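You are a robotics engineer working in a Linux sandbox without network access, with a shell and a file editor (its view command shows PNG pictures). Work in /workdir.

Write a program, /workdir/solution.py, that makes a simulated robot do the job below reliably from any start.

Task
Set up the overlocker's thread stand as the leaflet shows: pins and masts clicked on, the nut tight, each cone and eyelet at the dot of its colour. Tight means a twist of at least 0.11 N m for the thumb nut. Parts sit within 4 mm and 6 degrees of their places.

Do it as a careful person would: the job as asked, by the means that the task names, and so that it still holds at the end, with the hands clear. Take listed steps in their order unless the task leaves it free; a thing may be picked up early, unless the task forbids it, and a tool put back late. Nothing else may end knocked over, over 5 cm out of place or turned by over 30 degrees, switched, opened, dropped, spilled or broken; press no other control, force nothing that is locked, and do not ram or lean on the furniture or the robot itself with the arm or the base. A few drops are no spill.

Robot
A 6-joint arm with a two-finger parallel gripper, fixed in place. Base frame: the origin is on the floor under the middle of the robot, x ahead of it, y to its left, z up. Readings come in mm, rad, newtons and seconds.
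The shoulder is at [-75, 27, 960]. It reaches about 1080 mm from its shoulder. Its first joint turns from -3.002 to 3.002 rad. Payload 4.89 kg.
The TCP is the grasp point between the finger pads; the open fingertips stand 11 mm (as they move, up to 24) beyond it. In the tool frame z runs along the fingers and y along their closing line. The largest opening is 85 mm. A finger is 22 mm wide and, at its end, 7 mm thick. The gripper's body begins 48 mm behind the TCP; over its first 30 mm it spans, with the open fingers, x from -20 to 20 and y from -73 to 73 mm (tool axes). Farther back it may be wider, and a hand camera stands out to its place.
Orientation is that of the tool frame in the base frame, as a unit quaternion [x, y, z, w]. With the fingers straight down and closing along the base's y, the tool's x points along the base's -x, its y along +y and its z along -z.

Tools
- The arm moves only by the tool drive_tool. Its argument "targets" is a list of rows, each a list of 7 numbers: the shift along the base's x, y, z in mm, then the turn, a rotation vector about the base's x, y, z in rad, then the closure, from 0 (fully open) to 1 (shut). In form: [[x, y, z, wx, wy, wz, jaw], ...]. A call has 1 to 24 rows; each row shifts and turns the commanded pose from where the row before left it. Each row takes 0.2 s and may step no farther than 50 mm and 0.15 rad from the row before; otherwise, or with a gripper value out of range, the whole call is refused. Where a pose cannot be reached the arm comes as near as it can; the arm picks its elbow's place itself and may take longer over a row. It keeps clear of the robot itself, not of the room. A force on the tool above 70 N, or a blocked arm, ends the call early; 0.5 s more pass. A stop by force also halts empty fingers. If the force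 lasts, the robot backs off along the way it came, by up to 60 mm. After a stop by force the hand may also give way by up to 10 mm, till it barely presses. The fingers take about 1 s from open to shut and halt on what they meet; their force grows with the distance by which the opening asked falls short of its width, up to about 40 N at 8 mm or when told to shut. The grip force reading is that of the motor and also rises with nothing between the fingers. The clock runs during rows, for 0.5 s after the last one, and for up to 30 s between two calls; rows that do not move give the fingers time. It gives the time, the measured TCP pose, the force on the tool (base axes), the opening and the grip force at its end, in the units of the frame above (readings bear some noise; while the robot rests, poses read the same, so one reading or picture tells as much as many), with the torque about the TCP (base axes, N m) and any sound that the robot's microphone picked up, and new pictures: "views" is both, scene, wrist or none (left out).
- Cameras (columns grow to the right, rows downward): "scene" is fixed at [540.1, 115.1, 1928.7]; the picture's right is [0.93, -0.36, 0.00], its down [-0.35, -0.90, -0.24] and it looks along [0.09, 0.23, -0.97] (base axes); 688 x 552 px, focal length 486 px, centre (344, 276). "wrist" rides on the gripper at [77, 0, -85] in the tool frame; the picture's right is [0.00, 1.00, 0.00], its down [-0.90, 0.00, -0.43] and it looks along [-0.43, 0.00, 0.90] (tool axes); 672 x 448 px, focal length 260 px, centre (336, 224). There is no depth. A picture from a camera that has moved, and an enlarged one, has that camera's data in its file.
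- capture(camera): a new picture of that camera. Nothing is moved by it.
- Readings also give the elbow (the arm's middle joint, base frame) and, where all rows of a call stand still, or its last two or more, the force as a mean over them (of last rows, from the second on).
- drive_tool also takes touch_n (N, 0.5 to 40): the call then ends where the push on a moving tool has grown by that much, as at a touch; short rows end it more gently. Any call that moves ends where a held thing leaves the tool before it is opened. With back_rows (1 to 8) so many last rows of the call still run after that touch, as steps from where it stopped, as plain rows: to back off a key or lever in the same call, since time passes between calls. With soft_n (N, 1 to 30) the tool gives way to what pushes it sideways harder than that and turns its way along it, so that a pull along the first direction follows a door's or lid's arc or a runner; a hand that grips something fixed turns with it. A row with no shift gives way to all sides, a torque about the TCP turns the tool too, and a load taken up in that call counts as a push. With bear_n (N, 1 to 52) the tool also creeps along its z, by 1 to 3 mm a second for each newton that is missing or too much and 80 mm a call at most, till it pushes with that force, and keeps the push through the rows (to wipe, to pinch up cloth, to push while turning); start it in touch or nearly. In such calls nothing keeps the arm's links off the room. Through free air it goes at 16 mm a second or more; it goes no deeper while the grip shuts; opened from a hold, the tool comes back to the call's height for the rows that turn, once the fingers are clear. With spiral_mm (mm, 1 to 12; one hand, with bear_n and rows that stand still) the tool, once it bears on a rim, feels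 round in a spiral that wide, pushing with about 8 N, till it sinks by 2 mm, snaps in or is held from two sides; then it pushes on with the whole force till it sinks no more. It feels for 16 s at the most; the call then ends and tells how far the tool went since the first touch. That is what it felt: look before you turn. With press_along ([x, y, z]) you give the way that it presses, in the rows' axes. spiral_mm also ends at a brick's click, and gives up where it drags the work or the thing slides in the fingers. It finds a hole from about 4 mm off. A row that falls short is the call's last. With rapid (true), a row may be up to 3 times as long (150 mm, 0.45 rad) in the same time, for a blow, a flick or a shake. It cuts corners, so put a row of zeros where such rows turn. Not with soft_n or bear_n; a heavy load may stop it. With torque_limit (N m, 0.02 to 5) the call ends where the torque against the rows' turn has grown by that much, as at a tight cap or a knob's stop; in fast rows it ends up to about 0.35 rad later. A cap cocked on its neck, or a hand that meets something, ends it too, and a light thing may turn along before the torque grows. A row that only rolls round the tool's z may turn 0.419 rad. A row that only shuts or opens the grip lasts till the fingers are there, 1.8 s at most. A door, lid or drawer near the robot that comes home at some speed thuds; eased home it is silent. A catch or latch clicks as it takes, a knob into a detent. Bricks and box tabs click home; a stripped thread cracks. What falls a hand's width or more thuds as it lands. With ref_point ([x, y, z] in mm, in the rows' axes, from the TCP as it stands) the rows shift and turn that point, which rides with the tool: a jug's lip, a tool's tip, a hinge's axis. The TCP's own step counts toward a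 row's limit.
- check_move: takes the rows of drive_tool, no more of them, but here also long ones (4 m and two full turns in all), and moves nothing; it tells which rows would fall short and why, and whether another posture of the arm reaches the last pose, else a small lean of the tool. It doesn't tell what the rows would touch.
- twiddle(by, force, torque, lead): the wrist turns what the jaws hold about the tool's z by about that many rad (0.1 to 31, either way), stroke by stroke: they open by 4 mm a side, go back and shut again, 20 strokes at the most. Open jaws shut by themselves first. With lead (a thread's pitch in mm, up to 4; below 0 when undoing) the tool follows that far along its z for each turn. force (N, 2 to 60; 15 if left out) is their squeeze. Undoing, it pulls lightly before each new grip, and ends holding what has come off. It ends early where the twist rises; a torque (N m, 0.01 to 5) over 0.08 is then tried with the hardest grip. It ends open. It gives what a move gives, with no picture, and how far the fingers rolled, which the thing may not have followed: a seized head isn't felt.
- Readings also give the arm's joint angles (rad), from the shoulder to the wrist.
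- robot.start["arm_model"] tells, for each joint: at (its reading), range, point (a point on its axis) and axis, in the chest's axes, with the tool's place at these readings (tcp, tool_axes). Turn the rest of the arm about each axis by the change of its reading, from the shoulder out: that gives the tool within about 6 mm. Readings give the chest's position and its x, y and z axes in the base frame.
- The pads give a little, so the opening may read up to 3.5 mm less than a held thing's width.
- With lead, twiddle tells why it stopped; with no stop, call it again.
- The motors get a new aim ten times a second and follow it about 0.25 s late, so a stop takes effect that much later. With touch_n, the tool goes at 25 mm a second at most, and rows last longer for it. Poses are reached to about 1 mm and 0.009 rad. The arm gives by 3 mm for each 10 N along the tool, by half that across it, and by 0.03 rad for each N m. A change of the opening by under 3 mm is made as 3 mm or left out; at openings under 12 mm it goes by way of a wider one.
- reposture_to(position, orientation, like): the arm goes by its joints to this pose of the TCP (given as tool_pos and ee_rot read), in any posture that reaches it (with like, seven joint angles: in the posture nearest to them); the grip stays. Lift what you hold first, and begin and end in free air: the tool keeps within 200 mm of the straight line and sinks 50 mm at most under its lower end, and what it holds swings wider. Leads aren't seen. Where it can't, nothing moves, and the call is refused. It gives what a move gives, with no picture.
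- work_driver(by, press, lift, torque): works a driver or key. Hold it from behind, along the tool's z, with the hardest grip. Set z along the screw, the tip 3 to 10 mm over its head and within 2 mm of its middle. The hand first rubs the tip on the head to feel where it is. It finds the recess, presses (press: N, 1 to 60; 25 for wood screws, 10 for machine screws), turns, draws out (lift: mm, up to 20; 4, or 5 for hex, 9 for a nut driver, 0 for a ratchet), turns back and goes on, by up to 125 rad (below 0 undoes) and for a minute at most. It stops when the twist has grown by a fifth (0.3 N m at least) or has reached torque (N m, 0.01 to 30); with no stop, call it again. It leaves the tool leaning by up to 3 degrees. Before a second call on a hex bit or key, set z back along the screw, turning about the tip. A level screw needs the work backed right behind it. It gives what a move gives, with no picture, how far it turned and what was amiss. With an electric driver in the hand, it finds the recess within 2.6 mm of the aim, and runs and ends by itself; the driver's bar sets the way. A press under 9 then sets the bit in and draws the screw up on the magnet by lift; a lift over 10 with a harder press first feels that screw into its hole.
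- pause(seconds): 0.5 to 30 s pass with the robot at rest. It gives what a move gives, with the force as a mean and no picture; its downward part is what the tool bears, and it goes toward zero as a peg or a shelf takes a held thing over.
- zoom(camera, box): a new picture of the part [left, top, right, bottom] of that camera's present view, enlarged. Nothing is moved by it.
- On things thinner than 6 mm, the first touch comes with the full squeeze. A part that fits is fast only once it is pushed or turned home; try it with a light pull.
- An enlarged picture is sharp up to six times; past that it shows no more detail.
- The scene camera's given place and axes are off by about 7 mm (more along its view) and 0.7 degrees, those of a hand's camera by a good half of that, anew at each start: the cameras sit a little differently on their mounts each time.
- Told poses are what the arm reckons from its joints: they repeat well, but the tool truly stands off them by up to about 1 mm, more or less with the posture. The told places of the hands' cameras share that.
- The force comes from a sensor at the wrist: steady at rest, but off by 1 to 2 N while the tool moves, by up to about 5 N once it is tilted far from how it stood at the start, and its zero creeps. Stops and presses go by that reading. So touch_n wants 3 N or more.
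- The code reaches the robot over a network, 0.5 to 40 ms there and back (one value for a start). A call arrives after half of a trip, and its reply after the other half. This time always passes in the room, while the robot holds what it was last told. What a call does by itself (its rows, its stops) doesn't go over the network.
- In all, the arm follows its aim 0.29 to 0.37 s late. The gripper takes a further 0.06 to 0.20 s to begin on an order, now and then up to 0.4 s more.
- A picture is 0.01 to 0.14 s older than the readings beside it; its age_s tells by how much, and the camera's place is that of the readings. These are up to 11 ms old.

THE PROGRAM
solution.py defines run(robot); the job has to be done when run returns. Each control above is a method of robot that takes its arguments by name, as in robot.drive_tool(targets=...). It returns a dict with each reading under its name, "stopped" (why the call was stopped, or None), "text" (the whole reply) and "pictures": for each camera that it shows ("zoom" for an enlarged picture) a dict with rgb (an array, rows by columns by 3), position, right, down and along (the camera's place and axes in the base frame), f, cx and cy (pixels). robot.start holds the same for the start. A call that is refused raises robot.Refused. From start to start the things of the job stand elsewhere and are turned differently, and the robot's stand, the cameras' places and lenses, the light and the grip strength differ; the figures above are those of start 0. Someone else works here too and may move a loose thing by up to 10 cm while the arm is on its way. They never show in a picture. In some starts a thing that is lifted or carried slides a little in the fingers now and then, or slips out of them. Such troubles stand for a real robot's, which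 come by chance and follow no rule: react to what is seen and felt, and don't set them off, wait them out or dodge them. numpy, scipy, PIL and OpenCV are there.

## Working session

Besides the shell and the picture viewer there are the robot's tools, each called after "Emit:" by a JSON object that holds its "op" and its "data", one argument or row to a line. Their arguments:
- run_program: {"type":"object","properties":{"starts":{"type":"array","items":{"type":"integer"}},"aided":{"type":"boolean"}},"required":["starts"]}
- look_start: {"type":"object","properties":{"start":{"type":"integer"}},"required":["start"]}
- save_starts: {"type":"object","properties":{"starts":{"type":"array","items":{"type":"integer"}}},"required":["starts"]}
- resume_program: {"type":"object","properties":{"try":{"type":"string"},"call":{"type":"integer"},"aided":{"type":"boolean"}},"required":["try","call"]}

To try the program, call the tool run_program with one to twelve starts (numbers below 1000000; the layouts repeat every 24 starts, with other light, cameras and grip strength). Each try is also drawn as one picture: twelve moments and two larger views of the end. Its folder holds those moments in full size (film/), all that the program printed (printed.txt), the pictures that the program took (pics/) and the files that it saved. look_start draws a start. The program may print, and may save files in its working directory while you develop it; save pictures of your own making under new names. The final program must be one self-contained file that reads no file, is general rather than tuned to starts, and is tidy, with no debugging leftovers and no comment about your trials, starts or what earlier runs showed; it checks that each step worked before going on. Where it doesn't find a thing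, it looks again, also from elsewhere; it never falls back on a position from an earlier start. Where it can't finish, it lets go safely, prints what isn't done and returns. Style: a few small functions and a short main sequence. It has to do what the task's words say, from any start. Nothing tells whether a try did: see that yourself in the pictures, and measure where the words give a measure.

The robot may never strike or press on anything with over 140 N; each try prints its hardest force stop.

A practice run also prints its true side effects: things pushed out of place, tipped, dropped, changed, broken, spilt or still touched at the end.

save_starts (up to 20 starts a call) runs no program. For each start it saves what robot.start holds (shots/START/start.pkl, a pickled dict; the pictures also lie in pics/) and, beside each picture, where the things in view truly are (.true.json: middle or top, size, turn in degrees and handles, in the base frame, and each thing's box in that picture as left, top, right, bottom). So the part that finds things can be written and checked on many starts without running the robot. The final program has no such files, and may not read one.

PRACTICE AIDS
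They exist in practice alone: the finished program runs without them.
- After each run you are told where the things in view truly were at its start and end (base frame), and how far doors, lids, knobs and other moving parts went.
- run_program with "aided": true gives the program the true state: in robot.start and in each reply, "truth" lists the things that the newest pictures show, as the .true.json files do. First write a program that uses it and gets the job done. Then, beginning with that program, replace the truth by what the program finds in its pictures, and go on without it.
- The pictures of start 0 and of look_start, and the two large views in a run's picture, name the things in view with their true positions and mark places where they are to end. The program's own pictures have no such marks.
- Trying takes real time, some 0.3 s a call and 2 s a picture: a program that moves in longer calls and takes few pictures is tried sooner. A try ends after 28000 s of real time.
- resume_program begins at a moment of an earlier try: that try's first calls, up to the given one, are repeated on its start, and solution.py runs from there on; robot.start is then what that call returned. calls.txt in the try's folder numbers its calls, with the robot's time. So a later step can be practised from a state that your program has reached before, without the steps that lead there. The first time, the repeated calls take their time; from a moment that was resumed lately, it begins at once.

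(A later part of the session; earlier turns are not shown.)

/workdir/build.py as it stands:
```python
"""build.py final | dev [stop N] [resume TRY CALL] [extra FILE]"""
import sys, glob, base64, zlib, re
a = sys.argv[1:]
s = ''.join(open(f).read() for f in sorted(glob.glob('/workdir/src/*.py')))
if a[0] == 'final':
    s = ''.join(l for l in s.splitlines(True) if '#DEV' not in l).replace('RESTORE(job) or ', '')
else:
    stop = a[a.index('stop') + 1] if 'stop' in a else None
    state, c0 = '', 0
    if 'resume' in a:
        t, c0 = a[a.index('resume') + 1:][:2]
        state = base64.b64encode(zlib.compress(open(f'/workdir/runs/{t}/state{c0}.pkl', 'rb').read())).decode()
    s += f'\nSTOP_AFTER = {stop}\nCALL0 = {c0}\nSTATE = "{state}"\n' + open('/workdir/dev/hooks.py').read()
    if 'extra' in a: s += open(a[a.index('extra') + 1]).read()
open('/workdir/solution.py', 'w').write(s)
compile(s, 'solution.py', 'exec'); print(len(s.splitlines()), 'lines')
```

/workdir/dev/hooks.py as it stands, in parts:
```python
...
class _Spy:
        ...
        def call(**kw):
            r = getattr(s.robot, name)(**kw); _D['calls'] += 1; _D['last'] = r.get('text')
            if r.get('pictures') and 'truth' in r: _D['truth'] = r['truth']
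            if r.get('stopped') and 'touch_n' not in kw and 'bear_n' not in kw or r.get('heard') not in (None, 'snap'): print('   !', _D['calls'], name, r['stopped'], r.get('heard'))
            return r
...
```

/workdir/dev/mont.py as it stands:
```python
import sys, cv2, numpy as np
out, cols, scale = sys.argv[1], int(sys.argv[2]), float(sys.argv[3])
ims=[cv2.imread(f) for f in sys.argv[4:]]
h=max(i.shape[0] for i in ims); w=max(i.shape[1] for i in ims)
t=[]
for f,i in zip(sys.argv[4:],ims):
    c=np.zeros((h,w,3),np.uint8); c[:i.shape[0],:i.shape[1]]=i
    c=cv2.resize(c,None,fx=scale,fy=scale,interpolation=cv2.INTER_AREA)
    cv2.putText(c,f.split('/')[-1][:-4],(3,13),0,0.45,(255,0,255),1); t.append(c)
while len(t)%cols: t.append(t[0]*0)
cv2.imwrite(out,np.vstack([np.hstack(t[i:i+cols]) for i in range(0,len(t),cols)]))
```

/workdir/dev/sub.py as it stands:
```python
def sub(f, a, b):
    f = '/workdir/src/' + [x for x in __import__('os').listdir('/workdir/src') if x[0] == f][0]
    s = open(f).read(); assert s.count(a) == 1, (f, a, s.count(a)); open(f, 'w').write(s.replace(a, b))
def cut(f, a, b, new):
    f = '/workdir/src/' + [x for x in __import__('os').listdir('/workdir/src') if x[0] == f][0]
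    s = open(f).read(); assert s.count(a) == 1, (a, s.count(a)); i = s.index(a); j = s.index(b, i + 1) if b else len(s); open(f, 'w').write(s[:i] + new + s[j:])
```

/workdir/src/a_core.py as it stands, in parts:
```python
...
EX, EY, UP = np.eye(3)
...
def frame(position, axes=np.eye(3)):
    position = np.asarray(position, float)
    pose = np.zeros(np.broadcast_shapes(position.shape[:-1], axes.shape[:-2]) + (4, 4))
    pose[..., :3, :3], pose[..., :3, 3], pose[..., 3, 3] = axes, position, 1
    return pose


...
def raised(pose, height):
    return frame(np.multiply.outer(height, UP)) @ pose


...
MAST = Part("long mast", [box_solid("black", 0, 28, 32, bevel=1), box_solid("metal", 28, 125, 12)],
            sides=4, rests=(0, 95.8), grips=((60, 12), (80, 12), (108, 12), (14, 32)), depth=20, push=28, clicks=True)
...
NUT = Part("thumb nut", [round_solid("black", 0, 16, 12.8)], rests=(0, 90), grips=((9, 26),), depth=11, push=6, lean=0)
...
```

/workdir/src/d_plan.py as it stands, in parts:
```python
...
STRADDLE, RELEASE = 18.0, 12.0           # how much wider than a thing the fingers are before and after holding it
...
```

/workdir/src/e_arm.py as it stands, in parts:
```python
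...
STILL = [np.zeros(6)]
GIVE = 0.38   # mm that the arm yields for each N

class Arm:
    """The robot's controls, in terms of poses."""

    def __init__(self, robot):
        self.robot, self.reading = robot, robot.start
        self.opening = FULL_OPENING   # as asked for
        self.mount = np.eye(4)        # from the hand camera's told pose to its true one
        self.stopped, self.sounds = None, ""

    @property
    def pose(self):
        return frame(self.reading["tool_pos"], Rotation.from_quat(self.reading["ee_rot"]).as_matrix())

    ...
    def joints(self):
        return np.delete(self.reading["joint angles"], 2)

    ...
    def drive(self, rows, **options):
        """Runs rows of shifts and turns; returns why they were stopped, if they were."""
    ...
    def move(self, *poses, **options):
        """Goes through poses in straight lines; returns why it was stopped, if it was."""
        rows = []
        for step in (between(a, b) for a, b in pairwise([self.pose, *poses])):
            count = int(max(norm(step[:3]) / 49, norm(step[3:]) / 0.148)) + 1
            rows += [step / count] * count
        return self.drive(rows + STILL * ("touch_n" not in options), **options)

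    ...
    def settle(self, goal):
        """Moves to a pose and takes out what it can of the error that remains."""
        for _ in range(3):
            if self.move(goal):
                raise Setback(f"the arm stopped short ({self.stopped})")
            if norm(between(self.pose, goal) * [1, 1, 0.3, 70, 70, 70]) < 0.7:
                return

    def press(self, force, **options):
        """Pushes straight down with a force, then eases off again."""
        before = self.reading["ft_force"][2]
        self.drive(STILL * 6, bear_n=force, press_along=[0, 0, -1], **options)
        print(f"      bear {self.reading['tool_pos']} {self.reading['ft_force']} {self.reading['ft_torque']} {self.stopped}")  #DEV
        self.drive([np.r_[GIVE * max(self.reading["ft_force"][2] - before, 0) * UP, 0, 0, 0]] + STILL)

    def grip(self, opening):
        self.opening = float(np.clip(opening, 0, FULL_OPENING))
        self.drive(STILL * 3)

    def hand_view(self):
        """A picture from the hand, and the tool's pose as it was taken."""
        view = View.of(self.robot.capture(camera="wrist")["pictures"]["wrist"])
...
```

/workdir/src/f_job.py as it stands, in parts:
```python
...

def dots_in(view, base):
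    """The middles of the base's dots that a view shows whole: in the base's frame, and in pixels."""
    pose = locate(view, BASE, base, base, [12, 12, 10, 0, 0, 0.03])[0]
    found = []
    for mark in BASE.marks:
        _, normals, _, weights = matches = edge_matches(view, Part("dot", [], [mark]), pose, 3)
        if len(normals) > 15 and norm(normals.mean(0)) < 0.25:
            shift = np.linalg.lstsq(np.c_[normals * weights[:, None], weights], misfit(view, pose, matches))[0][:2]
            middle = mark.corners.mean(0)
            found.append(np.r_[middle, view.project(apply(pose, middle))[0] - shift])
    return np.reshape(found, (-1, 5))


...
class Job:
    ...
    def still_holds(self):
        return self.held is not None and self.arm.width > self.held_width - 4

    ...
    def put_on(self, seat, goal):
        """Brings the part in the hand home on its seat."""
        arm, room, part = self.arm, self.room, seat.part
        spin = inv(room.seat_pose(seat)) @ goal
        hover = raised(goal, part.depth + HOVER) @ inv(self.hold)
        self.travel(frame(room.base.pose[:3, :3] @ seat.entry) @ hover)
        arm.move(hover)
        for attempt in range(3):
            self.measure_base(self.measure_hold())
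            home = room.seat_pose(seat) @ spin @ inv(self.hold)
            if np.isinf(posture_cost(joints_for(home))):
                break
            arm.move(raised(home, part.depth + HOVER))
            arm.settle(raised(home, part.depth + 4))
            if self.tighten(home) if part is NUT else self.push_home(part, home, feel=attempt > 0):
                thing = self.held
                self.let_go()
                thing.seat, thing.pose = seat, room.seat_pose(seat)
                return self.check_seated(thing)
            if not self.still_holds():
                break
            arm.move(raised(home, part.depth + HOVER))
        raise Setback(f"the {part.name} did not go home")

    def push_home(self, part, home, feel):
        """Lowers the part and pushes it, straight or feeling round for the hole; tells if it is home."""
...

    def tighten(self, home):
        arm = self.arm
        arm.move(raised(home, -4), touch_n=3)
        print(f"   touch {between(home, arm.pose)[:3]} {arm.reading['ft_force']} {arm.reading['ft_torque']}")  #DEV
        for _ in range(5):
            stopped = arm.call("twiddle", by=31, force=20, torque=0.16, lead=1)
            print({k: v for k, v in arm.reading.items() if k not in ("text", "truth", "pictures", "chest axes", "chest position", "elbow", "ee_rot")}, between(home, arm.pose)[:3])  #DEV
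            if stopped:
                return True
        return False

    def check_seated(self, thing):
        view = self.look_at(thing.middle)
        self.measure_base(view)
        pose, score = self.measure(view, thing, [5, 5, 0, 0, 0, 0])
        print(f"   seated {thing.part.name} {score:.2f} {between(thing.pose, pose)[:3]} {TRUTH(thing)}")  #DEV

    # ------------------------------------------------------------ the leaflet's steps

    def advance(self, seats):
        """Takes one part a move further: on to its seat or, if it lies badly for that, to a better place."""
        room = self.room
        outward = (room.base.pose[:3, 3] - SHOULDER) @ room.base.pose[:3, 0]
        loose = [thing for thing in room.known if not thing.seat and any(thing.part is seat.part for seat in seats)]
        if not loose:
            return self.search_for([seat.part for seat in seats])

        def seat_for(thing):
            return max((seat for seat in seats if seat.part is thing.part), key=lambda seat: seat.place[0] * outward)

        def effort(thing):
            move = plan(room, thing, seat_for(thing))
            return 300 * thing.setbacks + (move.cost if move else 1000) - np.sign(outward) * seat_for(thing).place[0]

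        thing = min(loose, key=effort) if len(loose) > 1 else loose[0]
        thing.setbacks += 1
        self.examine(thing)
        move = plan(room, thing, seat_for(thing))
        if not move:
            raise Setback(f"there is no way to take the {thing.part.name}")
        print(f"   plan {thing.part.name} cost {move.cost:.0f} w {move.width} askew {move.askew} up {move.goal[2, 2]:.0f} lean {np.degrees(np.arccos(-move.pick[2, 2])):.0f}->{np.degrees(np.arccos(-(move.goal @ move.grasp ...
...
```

```bash
cd /workdir && cat > dev/x1.py <<'EOF'

def run(robot):
    arm = Arm(robot); arm.opening = 39
    roll = lambda a, n=1: [np.r_[0, 0, 0, 0, 0, -a]] * n
    arm.drive(roll(-0.4, 13) + STILL)
    arm.grip(24)
    for k in range(22):
        st = arm.drive(roll(0.08, 3) + STILL * 2, torque_limit=0.25)
        r = arm.reading
        nut = ''
        print(k, r['joint angles'][-1], r['tool_pos'], r['ft_force'], r['ft_torque'], r['gripper_width'], r['gripper_force'], st, r.get('heard'))
        if st: break
    arm.grip(39)
    print([ (t['name'], t['centre'], t['yaw']) for t in robot.capture(camera='wrist')['truth'] if 'nut' in t['name'] or 'bar' in t['name'] or 'mast' in t['name']])
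EOF
python3 build.py dev extra dev/x1.py
```

```text
1475 lines
```

Emit:
{"op": "resume_program", "data": {
  "try": "017_start0",
  "call": 356,
  "aided": true
}}

```text
start 0: the program ran to its end; ended at 887 s after 9 calls; force stops 0; side effects: none; picture: runs/019_start0/film.png
truly, at the start (base frame, mm): thread stand base middle [568.0, 531.0, 756.0], turned -134.0 degrees; cone holder middle [748.0, 224.0, 756.0], turned 35.0 degrees; thread cone middle [366.0, 761.0, 795.0], turned 20.0 degrees; cone holder middle [963.0, 339.0, 756.0], turned 159.0 degrees; thread cone middle [440.0, 621.0, 795.0], turned 67.0 degrees; cone holder middle [760.0, 49.0, 756.0], turned 125.0 degrees; thread cone middle [512.0, 722.0, 795.0], turned -62.0 degrees; cone holder middle [840.0, 436.0, 756.0], turned -170.0 degrees; thread cone middle [259.0, 732.0, 795.0], turned 147.0 degrees; thread guide bar middle [610.0, 200.0, 746.0], turned -42.0 degrees; long mast middle [1049.0, 206.0, 752.0], turned -146.0 degrees; mast extension middle [815.0, 139.0, 796.0], turned -14.0 degrees; spool pin middle [185.0, 657.0, 748.0], turned -75.0 degrees; spool pin middle [303.0, 612.0, 748.0], turned 159.0 degrees; spool pin middle [275.0, 541.0, 749.0], turned -144.0 degrees; spool pin middle [314.0, 472.0, 748.0], turned -144.0 degrees
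truly, at the end (base frame, mm): thread stand base middle [568.0, 531.0, 756.0], turned -134.0 degrees; cone holder middle [531.0, 512.0, 780.0], turned 67.0 degrees; thread cone middle [366.0, 761.0, 795.0], turned 20.0 degrees; cone holder middle [477.0, 456.0, 780.0], turned 176.0 degrees; thread cone middle [440.0, 621.0, 795.0], turned 67.0 degrees; cone holder middle [585.0, 567.0, 780.0], turned 157.0 degrees; thread cone middle [512.0, 722.0, 795.0], turned -62.0 degrees; cone holder middle [639.0, 623.0, 780.0], turned -154.0 degrees; thread cone middle [259.0, 732.0, 795.0], turned 147.0 degrees; thread guide bar middle [599.0, 500.0, 950.0], turned -134.0 degrees; long mast middle [604.0, 495.0, 815.0], turned -44.0 degrees; mast extension middle [604.0, 495.0, 911.0], turned 45.0 degrees; thumb nut middle [604.0, 495.0, 964.0], turned -135.0 degrees
0 -2.262 [603.9, 495.4, 984.0] [-0.4, 0.7, 0.5] [-0.11, -0.03, 0.04] 25.5 38.6 None None
1 -2.019 [603.9, 495.4, 983.9] [0.2, 1.2, 0.4] [-0.16, 0.01, 0.02] 25.5 37.7 None None
2 -1.78 [604.0, 495.5, 983.8] [-0.1, 0.6, -0.1] [-0.09, -0.01, 0.04] 25.5 38.7 None None
3 -1.543 [604.1, 495.6, 983.8] [-0.5, 0.6, 0.3] [-0.08, -0.06, 0.04] 25.5 38.5 None None
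4 -1.302 [604.1, 495.5, 986.0] [-0.4, 0.3, 0.9] [-0.11, 0.0, 0.01] 25.9 8.6 stopped in row 5: the held thing left the tool; the commanded pose is now the measured one None
[('thread guide bar', [599.0, 500.0, 950.0], -134.0), ('long mast', [604.0, 495.0, 815.0], -44.0), ('mast extension', [604.0, 495.0, 911.0], 45.0), ('thumb nut', [604.0, 495.0, 964.0], -135.0)]
```

```bash
cd /workdir && cat > dev/x1.py <<'EOF'

def run(robot):
    arm = Arm(robot); arm.opening = 39
    roll = lambda a, n=1: [np.r_[0, 0, 0, 0, 0, -a]] * n
    arm.drive(roll(-0.4, 13) + STILL)
    print([t for t in robot.capture(camera='wrist')['truth'] if 'nut' in t['name']])
    arm.grip(24)
    for k in range(20):
        st = arm.drive(roll(0.08, 3) + STILL * 2, torque_limit=0.25)
        r = arm.reading
        print(k, r['joint angles'][-1], r['tool_pos'], r['ft_force'], r['ft_torque'][2], r['gripper_width'], r['gripper_force'], st and st[17:50], r.get('heard'), [(t['centre'][2], t['yaw']) for t in r.get('truth', []) if 'nut' in t['name'] or 'bar' in t['name']])
        if st and 'left' not in st: break
    arm.grip(39)
    print([ (t['name'], t['centre'], t['yaw']) for t in robot.capture(camera='wrist')['truth'] if 'nut' in t['name'] or 'bar' in t['name'] or 'mast' in t['name']])
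EOF
python3 build.py dev extra dev/x1.py
```

```text
1475 lines
```

Emit:
{"op": "resume_program", "data": {
  "try": "017_start0",
  "call": 356,
  "aided": true
}}

```text
start 0: the program ran to its end; ended at 908 s after 22 calls; force stops 0; side effects: none; picture: runs/020_start0/film.png
truly, at the start (base frame, mm): thread stand base middle [568.0, 531.0, 756.0], turned -134.0 degrees; cone holder middle [748.0, 224.0, 756.0], turned 35.0 degrees; thread cone middle [366.0, 761.0, 795.0], turned 20.0 degrees; cone holder middle [963.0, 339.0, 756.0], turned 159.0 degrees; thread cone middle [440.0, 621.0, 795.0], turned 67.0 degrees; cone holder middle [760.0, 49.0, 756.0], turned 125.0 degrees; thread cone middle [512.0, 722.0, 795.0], turned -62.0 degrees; cone holder middle [840.0, 436.0, 756.0], turned -170.0 degrees; thread cone middle [259.0, 732.0, 795.0], turned 147.0 degrees; thread guide bar middle [610.0, 200.0, 746.0], turned -42.0 degrees; long mast middle [1049.0, 206.0, 752.0], turned -146.0 degrees; mast extension middle [815.0, 139.0, 796.0], turned -14.0 degrees; spool pin middle [185.0, 657.0, 748.0], turned -75.0 degrees; spool pin middle [303.0, 612.0, 748.0], turned 159.0 degrees; spool pin middle [275.0, 541.0, 749.0], turned -144.0 degrees; spool pin middle [314.0, 472.0, 748.0], turned -144.0 degrees
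truly, at the end (base frame, mm): thread stand base middle [568.0, 531.0, 756.0], turned -134.0 degrees; cone holder middle [531.0, 512.0, 780.0], turned 67.0 degrees; thread cone middle [366.0, 761.0, 795.0], turned 20.0 degrees; cone holder middle [477.0, 456.0, 780.0], turned 176.0 degrees; thread cone middle [440.0, 621.0, 795.0], turned 67.0 degrees; cone holder middle [585.0, 567.0, 780.0], turned 157.0 degrees; thread cone middle [512.0, 722.0, 795.0], turned -62.0 degrees; cone holder middle [639.0, 623.0, 780.0], turned -154.0 degrees; thread cone middle [259.0, 732.0, 795.0], turned 147.0 degrees; thread guide bar middle [599.0, 500.0, 950.0], turned -137.0 degrees; long mast middle [604.0, 495.0, 814.0], turned -47.0 degrees; mast extension middle [604.0, 495.0, 911.0], turned 42.0 degrees; spool pin middle [477.0, 456.0, 785.0], turned -132.0 degrees; spool pin middle [531.0, 512.0, 785.0], turned -163.0 degrees; spool pin middle [586.0, 568.0, 785.0], turned 2.0 degrees; spool pin middle [640.0, 624.0, 785.0], turned -57.0 degrees
[{'name': 'thumb nut', 'centre': [604.0, 495.0, 965.0], 'size': [26.0, 26.0, 16.0], 'yaw': -71.0, 'tilt': 0, 'foot_top_z': [957.0, 973.0]}]
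0 -2.26 [603.9, 495.3, 984.0] [-0.3, 1.1, 0.6] 0.03 25.5 38.1 None None [(950.0, -134.0), (965.0, -84.0)]
1 -2.018 [603.9, 495.4, 983.9] [0.2, 1.5, -0.1] 0.03 25.5 38.1 None None [(950.0, -134.0), (965.0, -98.0)]
2 -1.784 [604.0, 495.5, 983.8] [0.0, 0.8, 0.1] 0.03 25.5 38.0 None None [(950.0, -134.0), (965.0, -112.0)]
3 -1.541 [604.1, 495.6, 983.8] [0.2, 0.8, -0.2] 0.04 25.5 38.0 None None [(950.0, -134.0), (965.0, -126.0)]
4 -1.299 [604.2, 495.7, 983.8] [-0.3, 0.3, -3.0] 0.04 25.5 38.1 None None [(950.0, -134.0), (964.0, -140.0)]
5 -1.059 [604.1, 495.4, 983.7] [-0.1, 1.8, -2.5] 0.0 25.5 37.7 None None [(950.0, -134.0), (964.0, -154.0)]
6 -0.826 [604.2, 494.9, 986.3] [-0.4, 0.9, 0.9] -0.02 25.5 12.4  the held thing left the tool; th None [(950.0, -134.0), (964.0, -167.0)]
7 -0.59 [604.0, 495.0, 986.3] [-0.6, 0.6, 2.4] 0.04 25.5 38.0 None None [(950.0, -134.0), (964.0, 179.0)]
8 -0.346 [604.0, 494.9, 986.2] [-0.5, 0.9, 2.6] 0.03 25.5 37.4 None None [(950.0, -134.0), (964.0, 165.0)]
9 -0.106 [603.9, 494.8, 986.2] [-0.3, 0.8, 2.7] 0.01 25.5 38.0 None None [(950.0, -134.0), (964.0, 151.0)]
10 0.133 [603.9, 494.8, 986.1] [-0.4, 1.3, 2.9] 0.02 25.5 37.7 None None [(950.0, -134.0), (964.0, 137.0)]
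11 0.375 [603.8, 494.9, 986.1] [-0.3, 0.7, 2.8] 0.02 25.5 37.8 None None [(950.0, -134.0), (964.0, 123.0)]
12 0.611 [603.9, 495.0, 984.4] [-0.3, 0.9, 0.2] 0.04 25.5 5.9  the held thing left the tool; th None [(950.0, -134.0), (964.0, 111.0)]
13 0.852 [603.9, 495.2, 984.4] [-0.5, 0.7, -0.1] 0.06 25.5 38.3 None None [(950.0, -134.0), (964.0, 97.0)]
14 1.089 [603.9, 495.2, 984.4] [-0.5, 0.6, 0.0] 0.11 25.5 38.0 None None [(950.0, -134.0), (964.0, 83.0)]
15 1.328 [603.9, 495.2, 984.2] [-0.4, 0.8, -0.4] 0.16 25.5 38.3 None pop [(950.0, -139.0), (964.0, 70.0)]
16 1.464 [603.9, 495.2, 984.1] [-0.4, 0.8, 0.1] 0.01 25.5 38.2  the torque grew by the amount as None [(950.0, -137.0), (964.0, 63.0)]
[('thread guide bar', [599.0, 500.0, 950.0], -137.0), ('long mast', [604.0, 495.0, 814.0], -47.0), ('mast extension', [604.0, 495.0, 911.0], 42.0)]
```

```bash
cd /workdir && cat > dev/x1.py <<'EOF'

def run(robot):
    arm = Arm(robot); arm.opening = 39
    roll = lambda a, n=1: [np.r_[0, 0, 0, 0, 0, -a]] * n
    def tq(n=6):
        v = []
        for _ in range(n): arm.call('pause', seconds=0.5); v.append(arm.reading['ft_torque'][2])
        return f"{np.mean(v):.3f}+-{np.std(v):.3f}"
    def show(k, st):
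        r = arm.reading
        print(k, r['joint angles'][-1], r['tool_pos'][2], r['ft_force'], r['ft_torque'][2], r['gripper_width'], r['gripper_force'], st and st[17:50], r.get('heard'), [t['yaw'] for t in r.get('truth', []) if 'nut' in t['name'] or 'bar' in t['name'] or 'mast' in t['name']])
    arm.drive(roll(-0.4, 13) + STILL)
    robot.capture(camera='wrist')
    print('open', tq(10))
    arm.grip(0)
    print('shut', tq(10))
    for k in range(3): show('still', arm.drive(STILL * 20))
    for k in range(13):
        show(k, arm.drive(roll(0.08, 3) + STILL * 2))
        if k in (3, 9): print(tq())
    for k in range(12):
        show(k, arm.drive(roll(0.08, 1) + STILL * 2)); print('      ', tq())
        if arm.sounds: break
    arm.grip(39)
    print('open', tq(10)); show('end', None)
EOF
python3 build.py dev extra dev/x1.py
```

```text
1486 lines
```

Emit:
{"op": "resume_program", "data": {
  "try": "017_start0",
  "call": 356,
  "aided": true
}}

```text
start 0: the program ran to its end; ended at 1001 s after 104 calls; force stops 0; side effects: none; picture: runs/021_start0/film.png
truly, at the start (base frame, mm): thread stand base middle [568.0, 531.0, 756.0], turned -134.0 degrees; cone holder middle [748.0, 224.0, 756.0], turned 35.0 degrees; thread cone middle [366.0, 761.0, 795.0], turned 20.0 degrees; cone holder middle [963.0, 339.0, 756.0], turned 159.0 degrees; thread cone middle [440.0, 621.0, 795.0], turned 67.0 degrees; cone holder middle [760.0, 49.0, 756.0], turned 125.0 degrees; thread cone middle [512.0, 722.0, 795.0], turned -62.0 degrees; cone holder middle [840.0, 436.0, 756.0], turned -170.0 degrees; thread cone middle [259.0, 732.0, 795.0], turned 147.0 degrees; thread guide bar middle [610.0, 200.0, 746.0], turned -42.0 degrees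; long mast middle [1049.0, 206.0, 752.0], turned -146.0 degrees; mast extension middle [815.0, 139.0, 796.0], turned -14.0 degrees; spool pin middle [185.0, 657.0, 748.0], turned -75.0 degrees; spool pin middle [303.0, 612.0, 748.0], turned 159.0 degrees; spool pin middle [275.0, 541.0, 749.0], turned -144.0 degrees; spool pin middle [314.0, 472.0, 748.0], turned -144.0 degrees
truly, at the end (base frame, mm): thread stand base middle [568.0, 531.0, 756.0], turned -134.0 degrees; cone holder middle [531.0, 512.0, 780.0], turned 67.0 degrees; thread cone middle [366.0, 761.0, 795.0], turned 20.0 degrees; cone holder middle [477.0, 456.0, 780.0], turned 176.0 degrees; thread cone middle [440.0, 621.0, 795.0], turned 67.0 degrees; cone holder middle [585.0, 567.0, 780.0], turned 157.0 degrees; thread cone middle [512.0, 722.0, 795.0], turned -62.0 degrees; cone holder middle [639.0, 623.0, 780.0], turned -154.0 degrees; thread cone middle [259.0, 732.0, 795.0], turned 147.0 degrees; thread guide bar middle [599.0, 500.0, 951.0], turned -135.0 degrees; long mast middle [604.0, 495.0, 815.0], turned -44.0 degrees; mast extension middle [604.0, 495.0, 912.0], turned 44.0 degrees; spool pin middle [477.0, 456.0, 785.0], turned -132.0 degrees; spool pin middle [531.0, 512.0, 785.0], turned -163.0 degrees; spool pin middle [586.0, 568.0, 785.0], turned 2.0 degrees; spool pin middle [640.0, 624.0, 785.0], turned -57.0 degrees
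open 0.016+-0.005
shut 0.036+-0.008
still -2.496 983.8 [-0.5, 0.5, -0.1] 0.04 25.5 39.3 None None [-134.0, -44.0, 45.0, -71.0]
still -2.496 983.8 [-0.2, 0.8, 0.0] 0.03 25.5 39.9 None None [-134.0, -44.0, 45.0, -72.0]
still -2.496 983.8 [-0.1, 0.6, 0.4] 0.03 25.5 39.8 None None [-134.0, -44.0, 45.0, -72.0]
0 -2.26 983.8 [-0.4, 1.1, 0.0] 0.02 25.5 39.7 None None [-134.0, -44.0, 45.0, -86.0]
1 -2.018 983.7 [-0.2, 0.3, -3.0] 0.04 25.5 39.8 None None [-134.0, -44.0, 45.0, -100.0]
2 -1.784 983.7 [-0.3, 0.4, -3.2] 0.03 25.5 39.8 None None [-134.0, -44.0, 45.0, -113.0]
3 -1.541 983.7 [-0.5, 0.7, -2.9] 0.02 25.5 39.4 None None [-134.0, -44.0, 45.0, -127.0]
0.025+-0.005
4 -1.306 983.6 [-0.3, 1.0, -2.8] 0.04 25.5 39.2 None None [-134.0, -44.0, 45.0, -141.0]
5 -1.065 983.6 [-0.3, 0.5, -2.6] 0.02 25.5 39.4 None None [-134.0, -44.0, 45.0, -155.0]
6 -0.82 983.6 [-0.2, 1.1, -2.6] 0.01 25.5 39.9 None None [-134.0, -44.0, 45.0, -169.0]
7 -0.585 983.5 [0.1, 0.9, -3.1] 0.0 25.5 39.8 None None [-134.0, -44.0, 45.0, 177.0]
8 -0.34 983.5 [0.2, 0.8, -2.9] 0.03 25.5 39.8 None None [-134.0, -44.0, 45.0, 163.0]
9 -0.106 983.6 [-0.1, 1.1, -3.0] 0.01 25.5 39.9 None None [-134.0, -44.0, 45.0, 149.0]
0.015+-0.005
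10 0.134 983.7 [0.0, 0.5, -3.0] 0.02 25.5 39.8 None None [-134.0, -44.0, 45.0, 135.0]
11 0.374 983.7 [0.4, 1.6, -2.6] 0.01 25.5 39.8 None None [-134.0, -44.0, 45.0, 121.0]
12 0.614 983.7 [0.7, 0.6, -3.1] 0.02 25.5 39.4 None None [-134.0, -44.0, 45.0, 108.0]
0 0.691 983.7 [-0.4, 0.2, -2.7] 0.04 25.5 40.0 None None [-134.0, -44.0, 45.0, 103.0]
       0.012+-0.009
1 0.77 983.8 [0.5, 2.4, -3.6] 0.06 25.5 39.9 None None [-134.0, -44.0, 45.0, 98.0]
       0.032+-0.007
2 0.853 984.0 [1.6, 0.6, -0.3] 0.06 25.5 40.0 None None [-134.0, -44.0, 45.0, 94.0]
       0.020+-0.008
3 0.93 984.0 [0.4, 0.8, 0.5] 0.1 25.5 40.6 None None [-134.0, -44.0, 45.0, 89.0]
       0.033+-0.007
4 1.012 984.0 [-0.1, 0.2, -0.1] 0.13 25.5 40.3 None None [-134.0, -44.0, 45.0, 85.0]
       0.062+-0.011
5 1.096 985.2 [0.2, 0.6, 2.0] -0.01 25.5 40.1 None pop [-135.0, -44.0, 44.0, 80.0]
       -0.018+-0.004
open 0.006+-0.007
end 1.096 984.0 [0.2, 0.8, -0.5] 0.0 38.9 0.1 None None [-135.0, -44.0, 44.0, 80.0]
```

```bash
cd /workdir && cat > dev/x1.py <<'EOF'

def run(robot):
    arm = Arm(robot); arm.opening = 39
    roll = lambda a, n=1: [np.r_[0, 0, 0, 0, 0, -a]] * n
    def show(k, st):
        r = arm.reading
        print(k, r['joint angles'][-1], r['tool_pos'][2], r['ft_force'], r['ft_torque'][2], r['gripper_width'], r['gripper_force'], st and st[17:50], r.get('heard'), [t['yaw'] for t in r.get('truth', []) if 'nut' in t['name'] or 'bar' in t['name'] or 'mast' in t['name'] or 'base' in t['name']])
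    arm.drive(roll(-0.4, 13) + STILL)
    robot.capture(camera='wrist')
    arm.grip(0)
    show('fast', arm.drive(roll(0.3, 10) + STILL, bear_n=6))
    show('bear', arm.drive(STILL * 5, bear_n=18))
    for k in range(14):
        show(k, arm.drive(roll(0.05, 2), bear_n=18))
        if arm.reading['ft_torque'][2] > 0.26: break
    for k in range(8):
        show(k, arm.drive(roll(-0.05, 2), bear_n=18))
    arm.drive([np.r_[0, 0, 7, 0, 0, 0]] + STILL); show('ease', None)
    arm.grip(39); show('end', None)
EOF
python3 build.py dev extra dev/x1.py
```

```text
1480 lines
```

Emit:
{"op": "resume_program", "data": {
  "try": "017_start0",
  "call": 356,
  "aided": true
}}

```text
start 0: the program ran to its end; ended at 900 s after 22 calls; force stops 0; side effects: none; picture: runs/022_start0/film.png
truly, at the start (base frame, mm): thread stand base middle [568.0, 531.0, 756.0], turned -134.0 degrees; cone holder middle [748.0, 224.0, 756.0], turned 35.0 degrees; thread cone middle [366.0, 761.0, 795.0], turned 20.0 degrees; cone holder middle [963.0, 339.0, 756.0], turned 159.0 degrees; thread cone middle [440.0, 621.0, 795.0], turned 67.0 degrees; cone holder middle [760.0, 49.0, 756.0], turned 125.0 degrees; thread cone middle [512.0, 722.0, 795.0], turned -62.0 degrees; cone holder middle [840.0, 436.0, 756.0], turned -170.0 degrees; thread cone middle [259.0, 732.0, 795.0], turned 147.0 degrees; thread guide bar middle [610.0, 200.0, 746.0], turned -42.0 degrees; long mast middle [1049.0, 206.0, 752.0], turned -146.0 degrees; mast extension middle [815.0, 139.0, 796.0], turned -14.0 degrees; spool pin middle [185.0, 657.0, 748.0], turned -75.0 degrees; spool pin middle [303.0, 612.0, 748.0], turned 159.0 degrees; spool pin middle [275.0, 541.0, 749.0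], turned -144.0 degrees; spool pin middle [314.0, 472.0, 748.0], turned -144.0 degrees
truly, at the end (base frame, mm): thread stand base middle [568.0, 531.0, 756.0], turned -134.0 degrees; cone holder middle [531.0, 512.0, 780.0], turned 67.0 degrees; thread cone middle [366.0, 761.0, 795.0], turned 20.0 degrees; cone holder middle [477.0, 456.0, 780.0], turned 176.0 degrees; thread cone middle [440.0, 621.0, 795.0], turned 67.0 degrees; cone holder middle [585.0, 568.0, 780.0], turned 157.0 degrees; thread cone middle [512.0, 722.0, 795.0], turned -62.0 degrees; cone holder middle [639.0, 623.0, 780.0], turned -154.0 degrees; thread cone middle [259.0, 732.0, 795.0], turned 147.0 degrees; thread guide bar middle [599.0, 500.0, 950.0], turned -134.0 degrees; long mast middle [604.0, 495.0, 815.0], turned -44.0 degrees; mast extension middle [604.0, 495.0, 911.0], turned 45.0 degrees; spool pin middle [477.0, 456.0, 785.0], turned -132.0 degrees; spool pin middle [531.0, 512.0, 785.0], turned -163.0 degrees; spool pin middle [586.0, 568.0, 785.0], turned 2.0 degrees; spool pin middle [640.0, 624.0, 785.0], turned -57.0 degrees
fast 0.503 983.5 [-0.5, -0.2, 5.7] 0.02 25.5 39.7 None None [-134.0, -134.0, -44.0, 45.0, 117.0]
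bear 0.503 983.4 [-2.4, -0.9, 19.1] 0.02 25.5 39.7 None None [-134.0, -134.0, -44.0, 45.0, 117.0]
0 0.602 983.3 [-1.6, -1.6, 19.0] 0.02 25.5 40.3 None None [-134.0, -134.0, -44.0, 45.0, 111.0]
1 0.705 983.3 [-2.0, -1.4, 17.2] 0.06 25.5 40.5 None None [-134.0, -134.0, -44.0, 45.0, 105.0]
2 0.801 983.2 [-2.0, -1.1, 17.2] 0.09 25.5 39.7 None None [-134.0, -134.0, -44.0, 45.0, 100.0]
3 0.901 983.1 [-0.3, -1.5, 17.6] 0.12 25.5 40.2 None None [-134.0, -134.0, -44.0, 45.0, 94.0]
4 0.995 983.0 [-1.6, -1.6, 18.3] 0.16 25.5 40.0 None None [-134.0, -134.0, -44.0, 45.0, 89.0]
5 1.091 983.1 [-1.5, -1.6, 17.1] 0.22 25.5 39.3 None None [-134.0, -134.0, -44.0, 45.0, 83.0]
6 1.194 983.0 [-0.9, -1.5, 16.8] 0.3 25.5 39.9 None None [-134.0, -134.0, -44.0, 45.0, 78.0]
0 1.11 981.9 [-0.6, -0.9, 15.7] -0.2 25.2 40.2 None None [-134.0, -134.0, -44.0, 45.0, 78.0]
1 1.014 981.7 [-1.6, -1.4, 16.7] -0.23 25.2 39.6 None None [-134.0, -134.0, -44.0, 45.0, 82.0]
2 0.909 981.6 [-1.4, -1.0, 17.3] -0.16 25.2 39.5 None None [-134.0, -134.0, -44.0, 45.0, 88.0]
3 0.808 981.6 [-2.5, -1.5, 19.0] -0.11 25.2 39.6 None None [-134.0, -134.0, -44.0, 45.0, 94.0]
4 0.707 981.5 [-1.4, -1.2, 19.2] -0.07 25.2 40.5 None None [-134.0, -134.0, -44.0, 45.0, 100.0]
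5 0.606 981.5 [-1.6, -1.1, 18.0] -0.04 25.2 39.6 None None [-134.0, -134.0, -44.0, 45.0, 105.0]
6 0.51 981.4 [-2.3, -0.9, 16.7] -0.03 25.2 40.1 None None [-134.0, -134.0, -44.0, 45.0, 111.0]
7 0.41 981.4 [-2.3, -1.1, 16.5] -0.04 25.2 40.3 None None [-134.0, -134.0, -44.0, 45.0, 117.0]
ease 0.408 981.4 [-1.4, -0.1, 3.8] -0.04 25.2 39.3 None None [-134.0, -134.0, -44.0, 45.0, 117.0]
end 0.408 981.4 [-0.4, 0.6, -0.2] -0.02 38.9 0.1 None None [-134.0, -134.0, -44.0, 45.0, 117.0]
```

```bash
cd /workdir && python3 - <<'EOF'
exec(open('/workdir/dev/sub.py').read())
cut('f', '    def tighten', '    def check_seated', '''    def tighten(self, home):
        """Screws the nut down, stroke by stroke, until it is tight."""
        arm = self.arm
        arm.sounds, left = "", 2 * np.pi * THREAD / PITCH
        for _ in range(14):
            start = arm.joints[5]
            if self.stroke(left - 2 * np.pi * 2 / PITCH):
                if "pop" in arm.sounds:
                    arm.press(MAST.push)
                return left < np.pi * THREAD / PITCH
            left -= arm.joints[5] - start
            arm.grip(self.held_width + RELEASE)
            height = home[2, 3] + 4 + max(left, 0) * PITCH / (2 * np.pi)
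            arm.move(frame([*home[:2, 3], height], arm.pose[:3, :3]))
            arm.drive(rolls(-STROKE - arm.joints[5], 0.4) + STILL)
            arm.settle(frame([*home[:2, 3], height], arm.pose[:3, :3]))
            arm.grip(0)
            if not self.still_holds():
                break
        return False

    def stroke(self, free):
        """Turns the nut, fast for the first free rad, pressing so that the masts stay clicked; tells if it is tight."""
        arm = self.arm
        slack, start, twist_felt = arm.reading, arm.joints[5], 0.0
        arm.drive(STILL * 3, bear_n=NUT_PRESS)
        for _ in range(30):
            arm.drive(rolls(0.06, 0.03), bear_n=NUT_PRESS)
            twist_felt = arm.reading["ft_torque"][2] - slack["ft_torque"][2]
            ahead = STROKE - arm.joints[5]
            print(f"      roll {arm.joints[5]:.2f} z {arm.pose[2, 3]} twist {twist_felt:.2f} {arm.reading['ft_force']} {arm.width} {arm.sounds}")  #DEV
            if twist_felt > NUT_TWIST or ahead < 0.15:
                break
            if twist_felt < 0.06:
                rate = 0.35 if start + free > STROKE else 0.12
                arm.drive(rolls(ahead - 0.1, rate), bear_n=NUT_PRESS, torque_limit=0.07)
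        arm.ease(slack)
        return twist_felt > NUT_TWIST

''')
sub('f', """            if self.tighten(home) if part is NUT else self.push_home(part, home, feel=attempt > 0):
""", """            if self.push_home(part, raised(home, THREAD * (part is NUT)), feel=attempt > 0):
                if part is NUT and not self.tighten(home):
                    break
""")
cut('e', '    def press(', '    def grip(', '''    def press(self, force, **options):
        """Pushes straight down with a force, then eases off again."""
        before = self.reading
        self.drive(STILL * 6, bear_n=force, press_along=[0, 0, -1], **options)
        print(f"      bear {self.reading['tool_pos']} {self.reading['ft_force']} {self.reading['ft_torque']} {self.stopped}")  #DEV
        self.ease(before)

    def ease(self, before):
        """Takes off the push that has built up since an earlier reading."""
        push = max(self.reading["ft_force"][2] - before["ft_force"][2], 0)
        self.drive([np.r_[GIVE * push * UP, 0, 0, 0]] + STILL)

''')
sub('e', "\n\nclass Arm:", '''

def rolls(angle, rate):
    """Rows that turn an upright tool clockwise, by no more than rate each."""
    count = int(abs(angle) / rate) + 1
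    return [np.r_[0, 0, 0, -angle / count * UP]] * count


class Arm:''')
sub('f', "\ndef dots_in(", '''THREAD, PITCH = 6.0, 1.0          # the length and pitch of the thread that the nut runs down
NUT_PRESS, NUT_TWIST = 16.0, 0.19  # N and N m; tight is 0.11 N m and over
STROKE = 2.75                      # the wrist's roll to either side


def dots_in(''')
EOF
sed -n 1,8p src/f_job.py; python3 build.py dev resume 016_start0 340
```

```text
# ---------------------------------------------------------------- the job
THREAD, PITCH = 6.0, 1.0          # the length and pitch of the thread that the nut runs down
NUT_PRESS, NUT_TWIST = 16.0, 0.19  # N and N m; tight is 0.11 N m and over
STROKE = 2.75                      # the wrist's roll to either side


def dots_in(view, base):
    """The middles of the base's dots that a view shows whole: in the base's frame, and in pixels."""
1506 lines
```

Emit:
{"op": "resume_program", "data": {
  "try": "016_start0",
  "call": 340,
  "aided": true
}}

```text
start 0: the program ran to its end; ended at 2275 s after 816 calls; force stops 0; side effects: none; picture: runs/023_start0/film.png
truly, at the start (base frame, mm): thread stand base middle [568.0, 531.0, 756.0], turned -134.0 degrees; cone holder middle [748.0, 224.0, 756.0], turned 35.0 degrees; thread cone middle [366.0, 761.0, 795.0], turned 20.0 degrees; cone holder middle [963.0, 339.0, 756.0], turned 159.0 degrees; thread cone middle [440.0, 621.0, 795.0], turned 67.0 degrees; cone holder middle [760.0, 49.0, 756.0], turned 125.0 degrees; thread cone middle [512.0, 722.0, 795.0], turned -62.0 degrees; cone holder middle [840.0, 436.0, 756.0], turned -170.0 degrees; thread cone middle [259.0, 732.0, 795.0], turned 147.0 degrees; thread guide bar middle [610.0,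 200.0, 746.0], turned -42.0 degrees; long mast middle [1049.0, 206.0, 752.0], turned -146.0 degrees; mast extension middle [815.0, 139.0, 796.0], turned -14.0 degrees; spool pin middle [185.0, 657.0, 748.0], turned -75.0 degrees; spool pin middle [303.0, 612.0, 748.0], turned 159.0 degrees; spool pin middle [275.0, 541.0, 749.0], turned -144.0 degrees; spool pin middle [314.0, 472.0, 748.0], turned -144.0 degrees
truly, at the end (base frame, mm): thread stand base middle [568.0, 531.0, 756.0], turned -134.0 degrees; cone holder middle [531.0, 513.0, 780.0], turned 59.0 degrees; thread cone middle [658.0, 360.0, 795.0], turned -22.0 degrees; cone holder middle [477.0, 456.0, 780.0], turned 176.0 degrees; thread cone middle [384.0, 613.0, 795.0], turned 137.0 degrees; cone holder middle [585.0, 568.0, 780.0], turned 155.0 degrees; thread cone middle [239.0, 614.0, 795.0], turned -80.0 degrees; cone holder middle [639.0, 623.0, 780.0], turned -154.0 degrees; thread cone middle [478.0, 458.0, 807.0], turned 57.0 degrees; thread guide bar middle [599.0, 500.0, 950.0], turned -134.0 degrees; long mast middle [604.0, 495.0, 815.0], turned -44.0 degrees; mast extension middle [604.0, 495.0, 911.0], turned 45.0 degrees; thumb nut middle [604.0, 495.0, 964.0], turned 79.0 degrees
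.77 slide 1.06 [-2.53 -0.   -0.75 -0.   -2.8  -0.  ]
   base 0.98 [-0.1   0.42  0.1 ]
   touch [-0.25  0.25 -3.9 ] [-1.1, 1.0, -0.1] [-0.16, -0.12, -0.01]
   hold 0.80 slide 0.07 [ 0.03 -0.   -0.14  0.    0.02  0.  ]
   base 0.98 [-0.07 -0.07 -0.02]
   touch [ 0.6   0.12 -3.5 ] [-0.9, 1.1, 0.1] [-0.19, -0.08, -0.01]
   hold 0.79 slide 0.08 [ 0.06  0.   -0.13  0.    0.15  0.  ]
   base 0.98 [ 0.08  0.16 -0.01]
   touch [ 0.52  0.47 -3.1 ] [-0.8, 1.2, -0.1] [-0.18, -0.08, -0.02]
Trying again: the green cone did not go home.
   down [-0.01  0.6   2.6 ]
@call 1076 clock 2117.7 real 2543 cpu 160
   examine red cone 0.94 [236.04 607.98 795.42] moved [-0.95  0.16  0.  ] | true thread cone [-0.04  1.02 -0.42] yaw -82.0 tilt 0 z [740.0, 850.0]
   plan red cone cost 18 w 48 askew 0.0 up 1 lean 20->20 q [1.08 0.48 1.99 2.82 1.58 0.03] -> [0.74 0.72 1.31 1.88 1.88 2.06]
   grip 47.7 slip [0.45 0.26 0.62] [ 0.05 -0.07  0.1 ] force [-1.1, 0.3, 0.3]
   hold 0.82 slide 1.12 [-3.45 -0.    0.74 -0.   -4.88  0.  ]
   base 0.97 [-0.55  1.43  0.45]
   touch [ 0.75 -0.52 -3.88] [-0.4, 1.2, 0.6] [-0.19, -0.04, 0.04]
   hold 0.82 slide 0.04 [-0.05  0.    0.04  0.   -0.13  0.  ]
   base 0.98 [ 0.24 -0.46 -0.21]
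   touch [ 0.19 -0.59 -4.08] [-0.6, 1.1, 0.4] [-0.16, -0.03, 0.03]
   hold 0.80 slide 0.09 [-0.09  0.    0.1  -0.   -0.2  -0.  ]
   base 0.98 [-0.1  -0.23 -0.02]
   touch [ 0.4  -0.07 -4.08] [-0.7, 0.9, 0.4] [-0.13, -0.09, 0.03]
Trying again: the red cone did not go home.
   down [ 0.43 -0.37  2.02]
@call 1117 clock 2195.1 real 2689 cpu 170
   examine yellow cone 0.94 [656.88 360.6  795.42] moved [-3.21 -3.19  0.  ] | true thread cone [ 1.12  0.4  -0.42] yaw -23.0 tilt 0 z [740.0, 850.0]
   plan yellow cone cost 11 w 48 askew 0.0 up 1 lean 20->20 q [0.35 0.59 1.79 2.73 1.57 0.  ] -> [0.76 0.98 0.91 2.   1.9  1.24]
   grip 47.4 slip [-0.02  0.3  -0.18] [-0.05 -0.23 -0.26] force [-0.6, 0.7, 0.9]
   hold 0.84 slide 1.37 [-2.71 -0.   -1.12 -0.   -2.48 -0.  ]
   base 0.98 [ 0.9  -0.97 -0.31]
   touch [ 0.41 -0.16 -3.69] [-1.0, 0.7, 0.6] [-0.12, -0.09, 0.05]
   hold 0.82 slide 1.23 [-0.77 -0.    1.64 -0.   -2.42 -0.  ]
   base 0.98 [-0.24 -0.28 -0.01]
   touch [ 0.33 -0.24 -3.08] [-0.6, 0.6, 0.2] [-0.11, -0.04, 0.0]
   hold 0.82 slide 1.19 [ 0.72 -0.   -1.59  0.    2.23  0.  ]
   base 0.98 [ 0.19 -0.01  0.02]
   touch [ 0.57  0.22 -4.33] [-0.5, 0.8, 0.3] [-0.12, -0.01, -0.01]
Trying again: the yellow cone did not go home.
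   down [0.29 0.04 2.87]
end calls 1156 real 2821 cpu 179
```

```bash
cd /workdir; head -52 runs/023_start0/printed.txt | cut -c1-210; grep -n "Trying\|@call\|seated" runs/023_start0/printed.txt | head -20;  python3 dev/mont.py /tmp/m.png 3 0.7 $(ls runs/023_start0/pics/*wrist.png | head -12 | tail -9)
```

```text
@call 340 clock 716.4 real 1 cpu 0
   examine thumb nut 0.96 [740.97 192.06 748.42] moved [-0.17  0.26  0.  ] | true thumb nut [ 0.03 -0.06 -0.42] yaw 50.0 tilt 0 z [740.0, 756.0]
   plan thumb nut cost 7 w 26 askew 0.0 up 1 lean 0->0 q [0.08 0.78 1.51 2.28 1.57 0.08] -> [ 0.56  0.6   1.19  1.79  1.57 -0.25]
   grip 25.5 slip [-0.17 -0.56 -0.04] [-0.11  0.    0.23] force [0.2, 0.6, 0.5]
   hold 0.87 slide 0.81 [-2.73 -0.    4.42 -0.    0.09  0.  ]
   base 0.98 [ 0.02  0.59 -0.01]
   touch [-0.2  -0.47 -0.2 ] [-0.3, 0.2, 1.3] [-0.08, -0.05, 0.02]
      roll -0.19 z 987.8 twist 0.00 [-3.2, -3.2, 15.8] 25.5 
      roll 2.71 z 987.5 twist 0.00 [-2.2, -0.5, 15.5] 25.5 
      roll -2.69 z 991.3 twist 0.02 [-1.4, -1.7, 16.6] 25.5 
      roll 2.71 z 989.7 twist 0.06 [-1.8, -1.5, 15.0] 25.2 
      roll -2.69 z 991.1 twist -0.01 [-2.3, -0.5, 15.3] 25.5 
      roll 2.71 z 989.5 twist 0.05 [-2.3, -0.5, 15.7] 25.5 
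      roll -2.70 z 989.7 twist 0.05 [-1.4, -0.3, 14.6] 25.2 
      roll 2.71 z 988.3 twist 0.03 [-1.7, 0.7, 17.1] 25.2 
      roll -2.69 z 988.9 twist 0.05 [-1.2, -0.4, 15.8] 25.5 
      roll 2.71 z 987.9 twist 0.02 [-1.5, -0.1, 16.3] 25.5 
      roll -2.69 z 988.1 twist -0.02 [-1.4, -0.4, 15.0] 25.5 
      roll 2.71 z 986.8 twist -0.04 [-1.2, -0.5, 16.0] 25.5 
      roll -2.70 z 987.7 twist 0.00 [-1.7, 0.0, 15.6] 25.2 
      roll 2.72 z 986.5 twist -0.01 [-2.0, -0.3, 16.7] 25.2 
      roll -2.69 z 986.1 twist -0.01 [-0.8, -1.0, 15.9] 25.5 
      roll -0.66 z 985.7 twist 0.03 [-2.0, -1.1, 15.3] 25.5 
      roll -0.53 z 985.6 twist 0.12 [-2.8, -1.5, 17.3] 25.5 
      roll -0.47 z 985.6 twist 0.18 [-1.8, -1.0, 17.2] 25.5 
      roll -0.41 z 985.5 twist 0.19 [-2.3, -0.5, 17.6] 25.5 
      roll -0.35 z 985.4 twist 0.28 [-2.3, -1.4, 17.4] 25.5 
   base 0.98 [-0.14 -0.35 -0.  ]
   seated thumb nut 0.91 [ 0.21 -0.24  0.  ] | true thread guide bar [ -5.07   4.57 -14.42] yaw -134.0 tilt 0 z [944.0, 956.0]
@call 440 clock 904.4 real 592 cpu 2
   examine yellow cone 0.93 [365.75 760.1  795.42] moved [0.47 0.95 0.  ] | true thread cone [ 0.25  0.9  -0.42] yaw 20.0 tilt 0 z [740.0, 850.0]
   plan yellow cone cost 11 w 48 askew 0.0 up 1 lean 20->20 q [ 1.02  0.81  1.37  2.53  1.56 -0.02] -> [0.76 0.98 0.91 2.   1.9  1.24]
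   grip 47.7 slip [-0.36 -0.27  0.52] [ 0.1   0.11 -0.02] force [-0.8, 0.4, -0.5]
   hold 0.82 slide 1.38 [-2.98 -0.   -0.84  0.   -2.48  0.  ]
   base 0.98 [ 0.61 -0.71 -0.19]
   touch [-0.42  0.11 -3.4 ] [0.3, 0.5, -0.7] [-0.09, 0.05, -0.04]
   hold 0.81 slide 0.06 [ 0.02  0.    0.09 -0.   -0.02 -0.  ]
   base 0.98 [ 0.14 -0.08 -0.01]
   touch [ 0.63 -0.31 -3.5 ] [-0.1, 0.6, -0.4] [-0.08, -0.03, -0.03]
   hold 0.81 slide 0.07 [ 0.1   0.    0.05 -0.    0.03  0.  ]
   base 0.98 [ 0.02  0.08 -0.02]
   touch [-0.12 -0.07 -3.7 ] [0.2, 1.0, -0.4] [-0.18, 0.04, -0.04]
Trying again: the yellow cone did not go home.
   down [0.37 0.39 2.3 ]
@call 480 clock 981.9 real 701 cpu 14
   examine green cone 0.96 [439.73 620.2  795.42] moved [-0.3   0.31  0.  ] | true thread cone [ 0.27  0.8  -0.42] yaw 67.0 tilt 0 z [740.0, 850.0]
   plan green cone cost 11 w 48 askew 0.0 up 1 lean 20->20 q [0.84 0.64 1.69 2.68 1.59 0.05] -> [0.75 0.79 1.28 2.17 1.9  1.24]
   grip 47.7 slip [ 0.12 -0.75  0.42] [0.2  0.1  0.46] force [0.0, 0.4, -0.4]
   hold 0.78 slide 1.12 [-2.79  0.   -0.76 -0.   -3.14  0.  ]
   base 0.98 [-0.58  0.49  0.1 ]
   touch [ 0.3   0.17 -4.24] [0.1, 0.3, -0.5] [-0.07, -0.01, 0.0]
   hold 0.79 slide 0.05 [ 0.07  0.   -0.04 -0.    0.17 -0.  ]
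1:@call 340 clock 716.4 real 1 cpu 0
29:   seated thumb nut 0.91 [ 0.21 -0.24  0.  ] | true thread guide bar [ -5.07   4.57 -14.42] yaw -134.0 tilt 0 z [944.0, 956.0]
30:@call 440 clock 904.4 real 592 cpu 2
43:Trying again: the yellow cone did not go home.
45:@call 480 clock 981.9 real 701 cpu 14
58:Trying again: the green cone did not go home.
60:@call 518 clock 1056.5 real 796 cpu 25
73:Trying again: the red cone did not go home.
75:@call 562 clock 1139.0 real 904 cpu 35
88:Trying again: the blue cone did not go home.
90:@call 602 clock 1214.1 real 989 cpu 45
103:Trying again: the yellow cone did not go home.
105:@call 640 clock 1291.2 real 1108 cpu 55
118:Trying again: the green cone did not go home.
120:@call 680 clock 1365.5 real 1209 cpu 65
133:Trying again: the red cone did not go home.
135:@call 720 clock 1442.8 real 1325 cpu 75
151:   seated blue cone 0.66 [-0.28  2.23  0.  ] | true thread cone [  1.59   2.23 -12.42] yaw 57.0 tilt 0 z [752.0, 862.0]
152:@call 752 clock 1502.7 real 1427 cpu 83
165:Trying again: the yellow cone did not go home.
```

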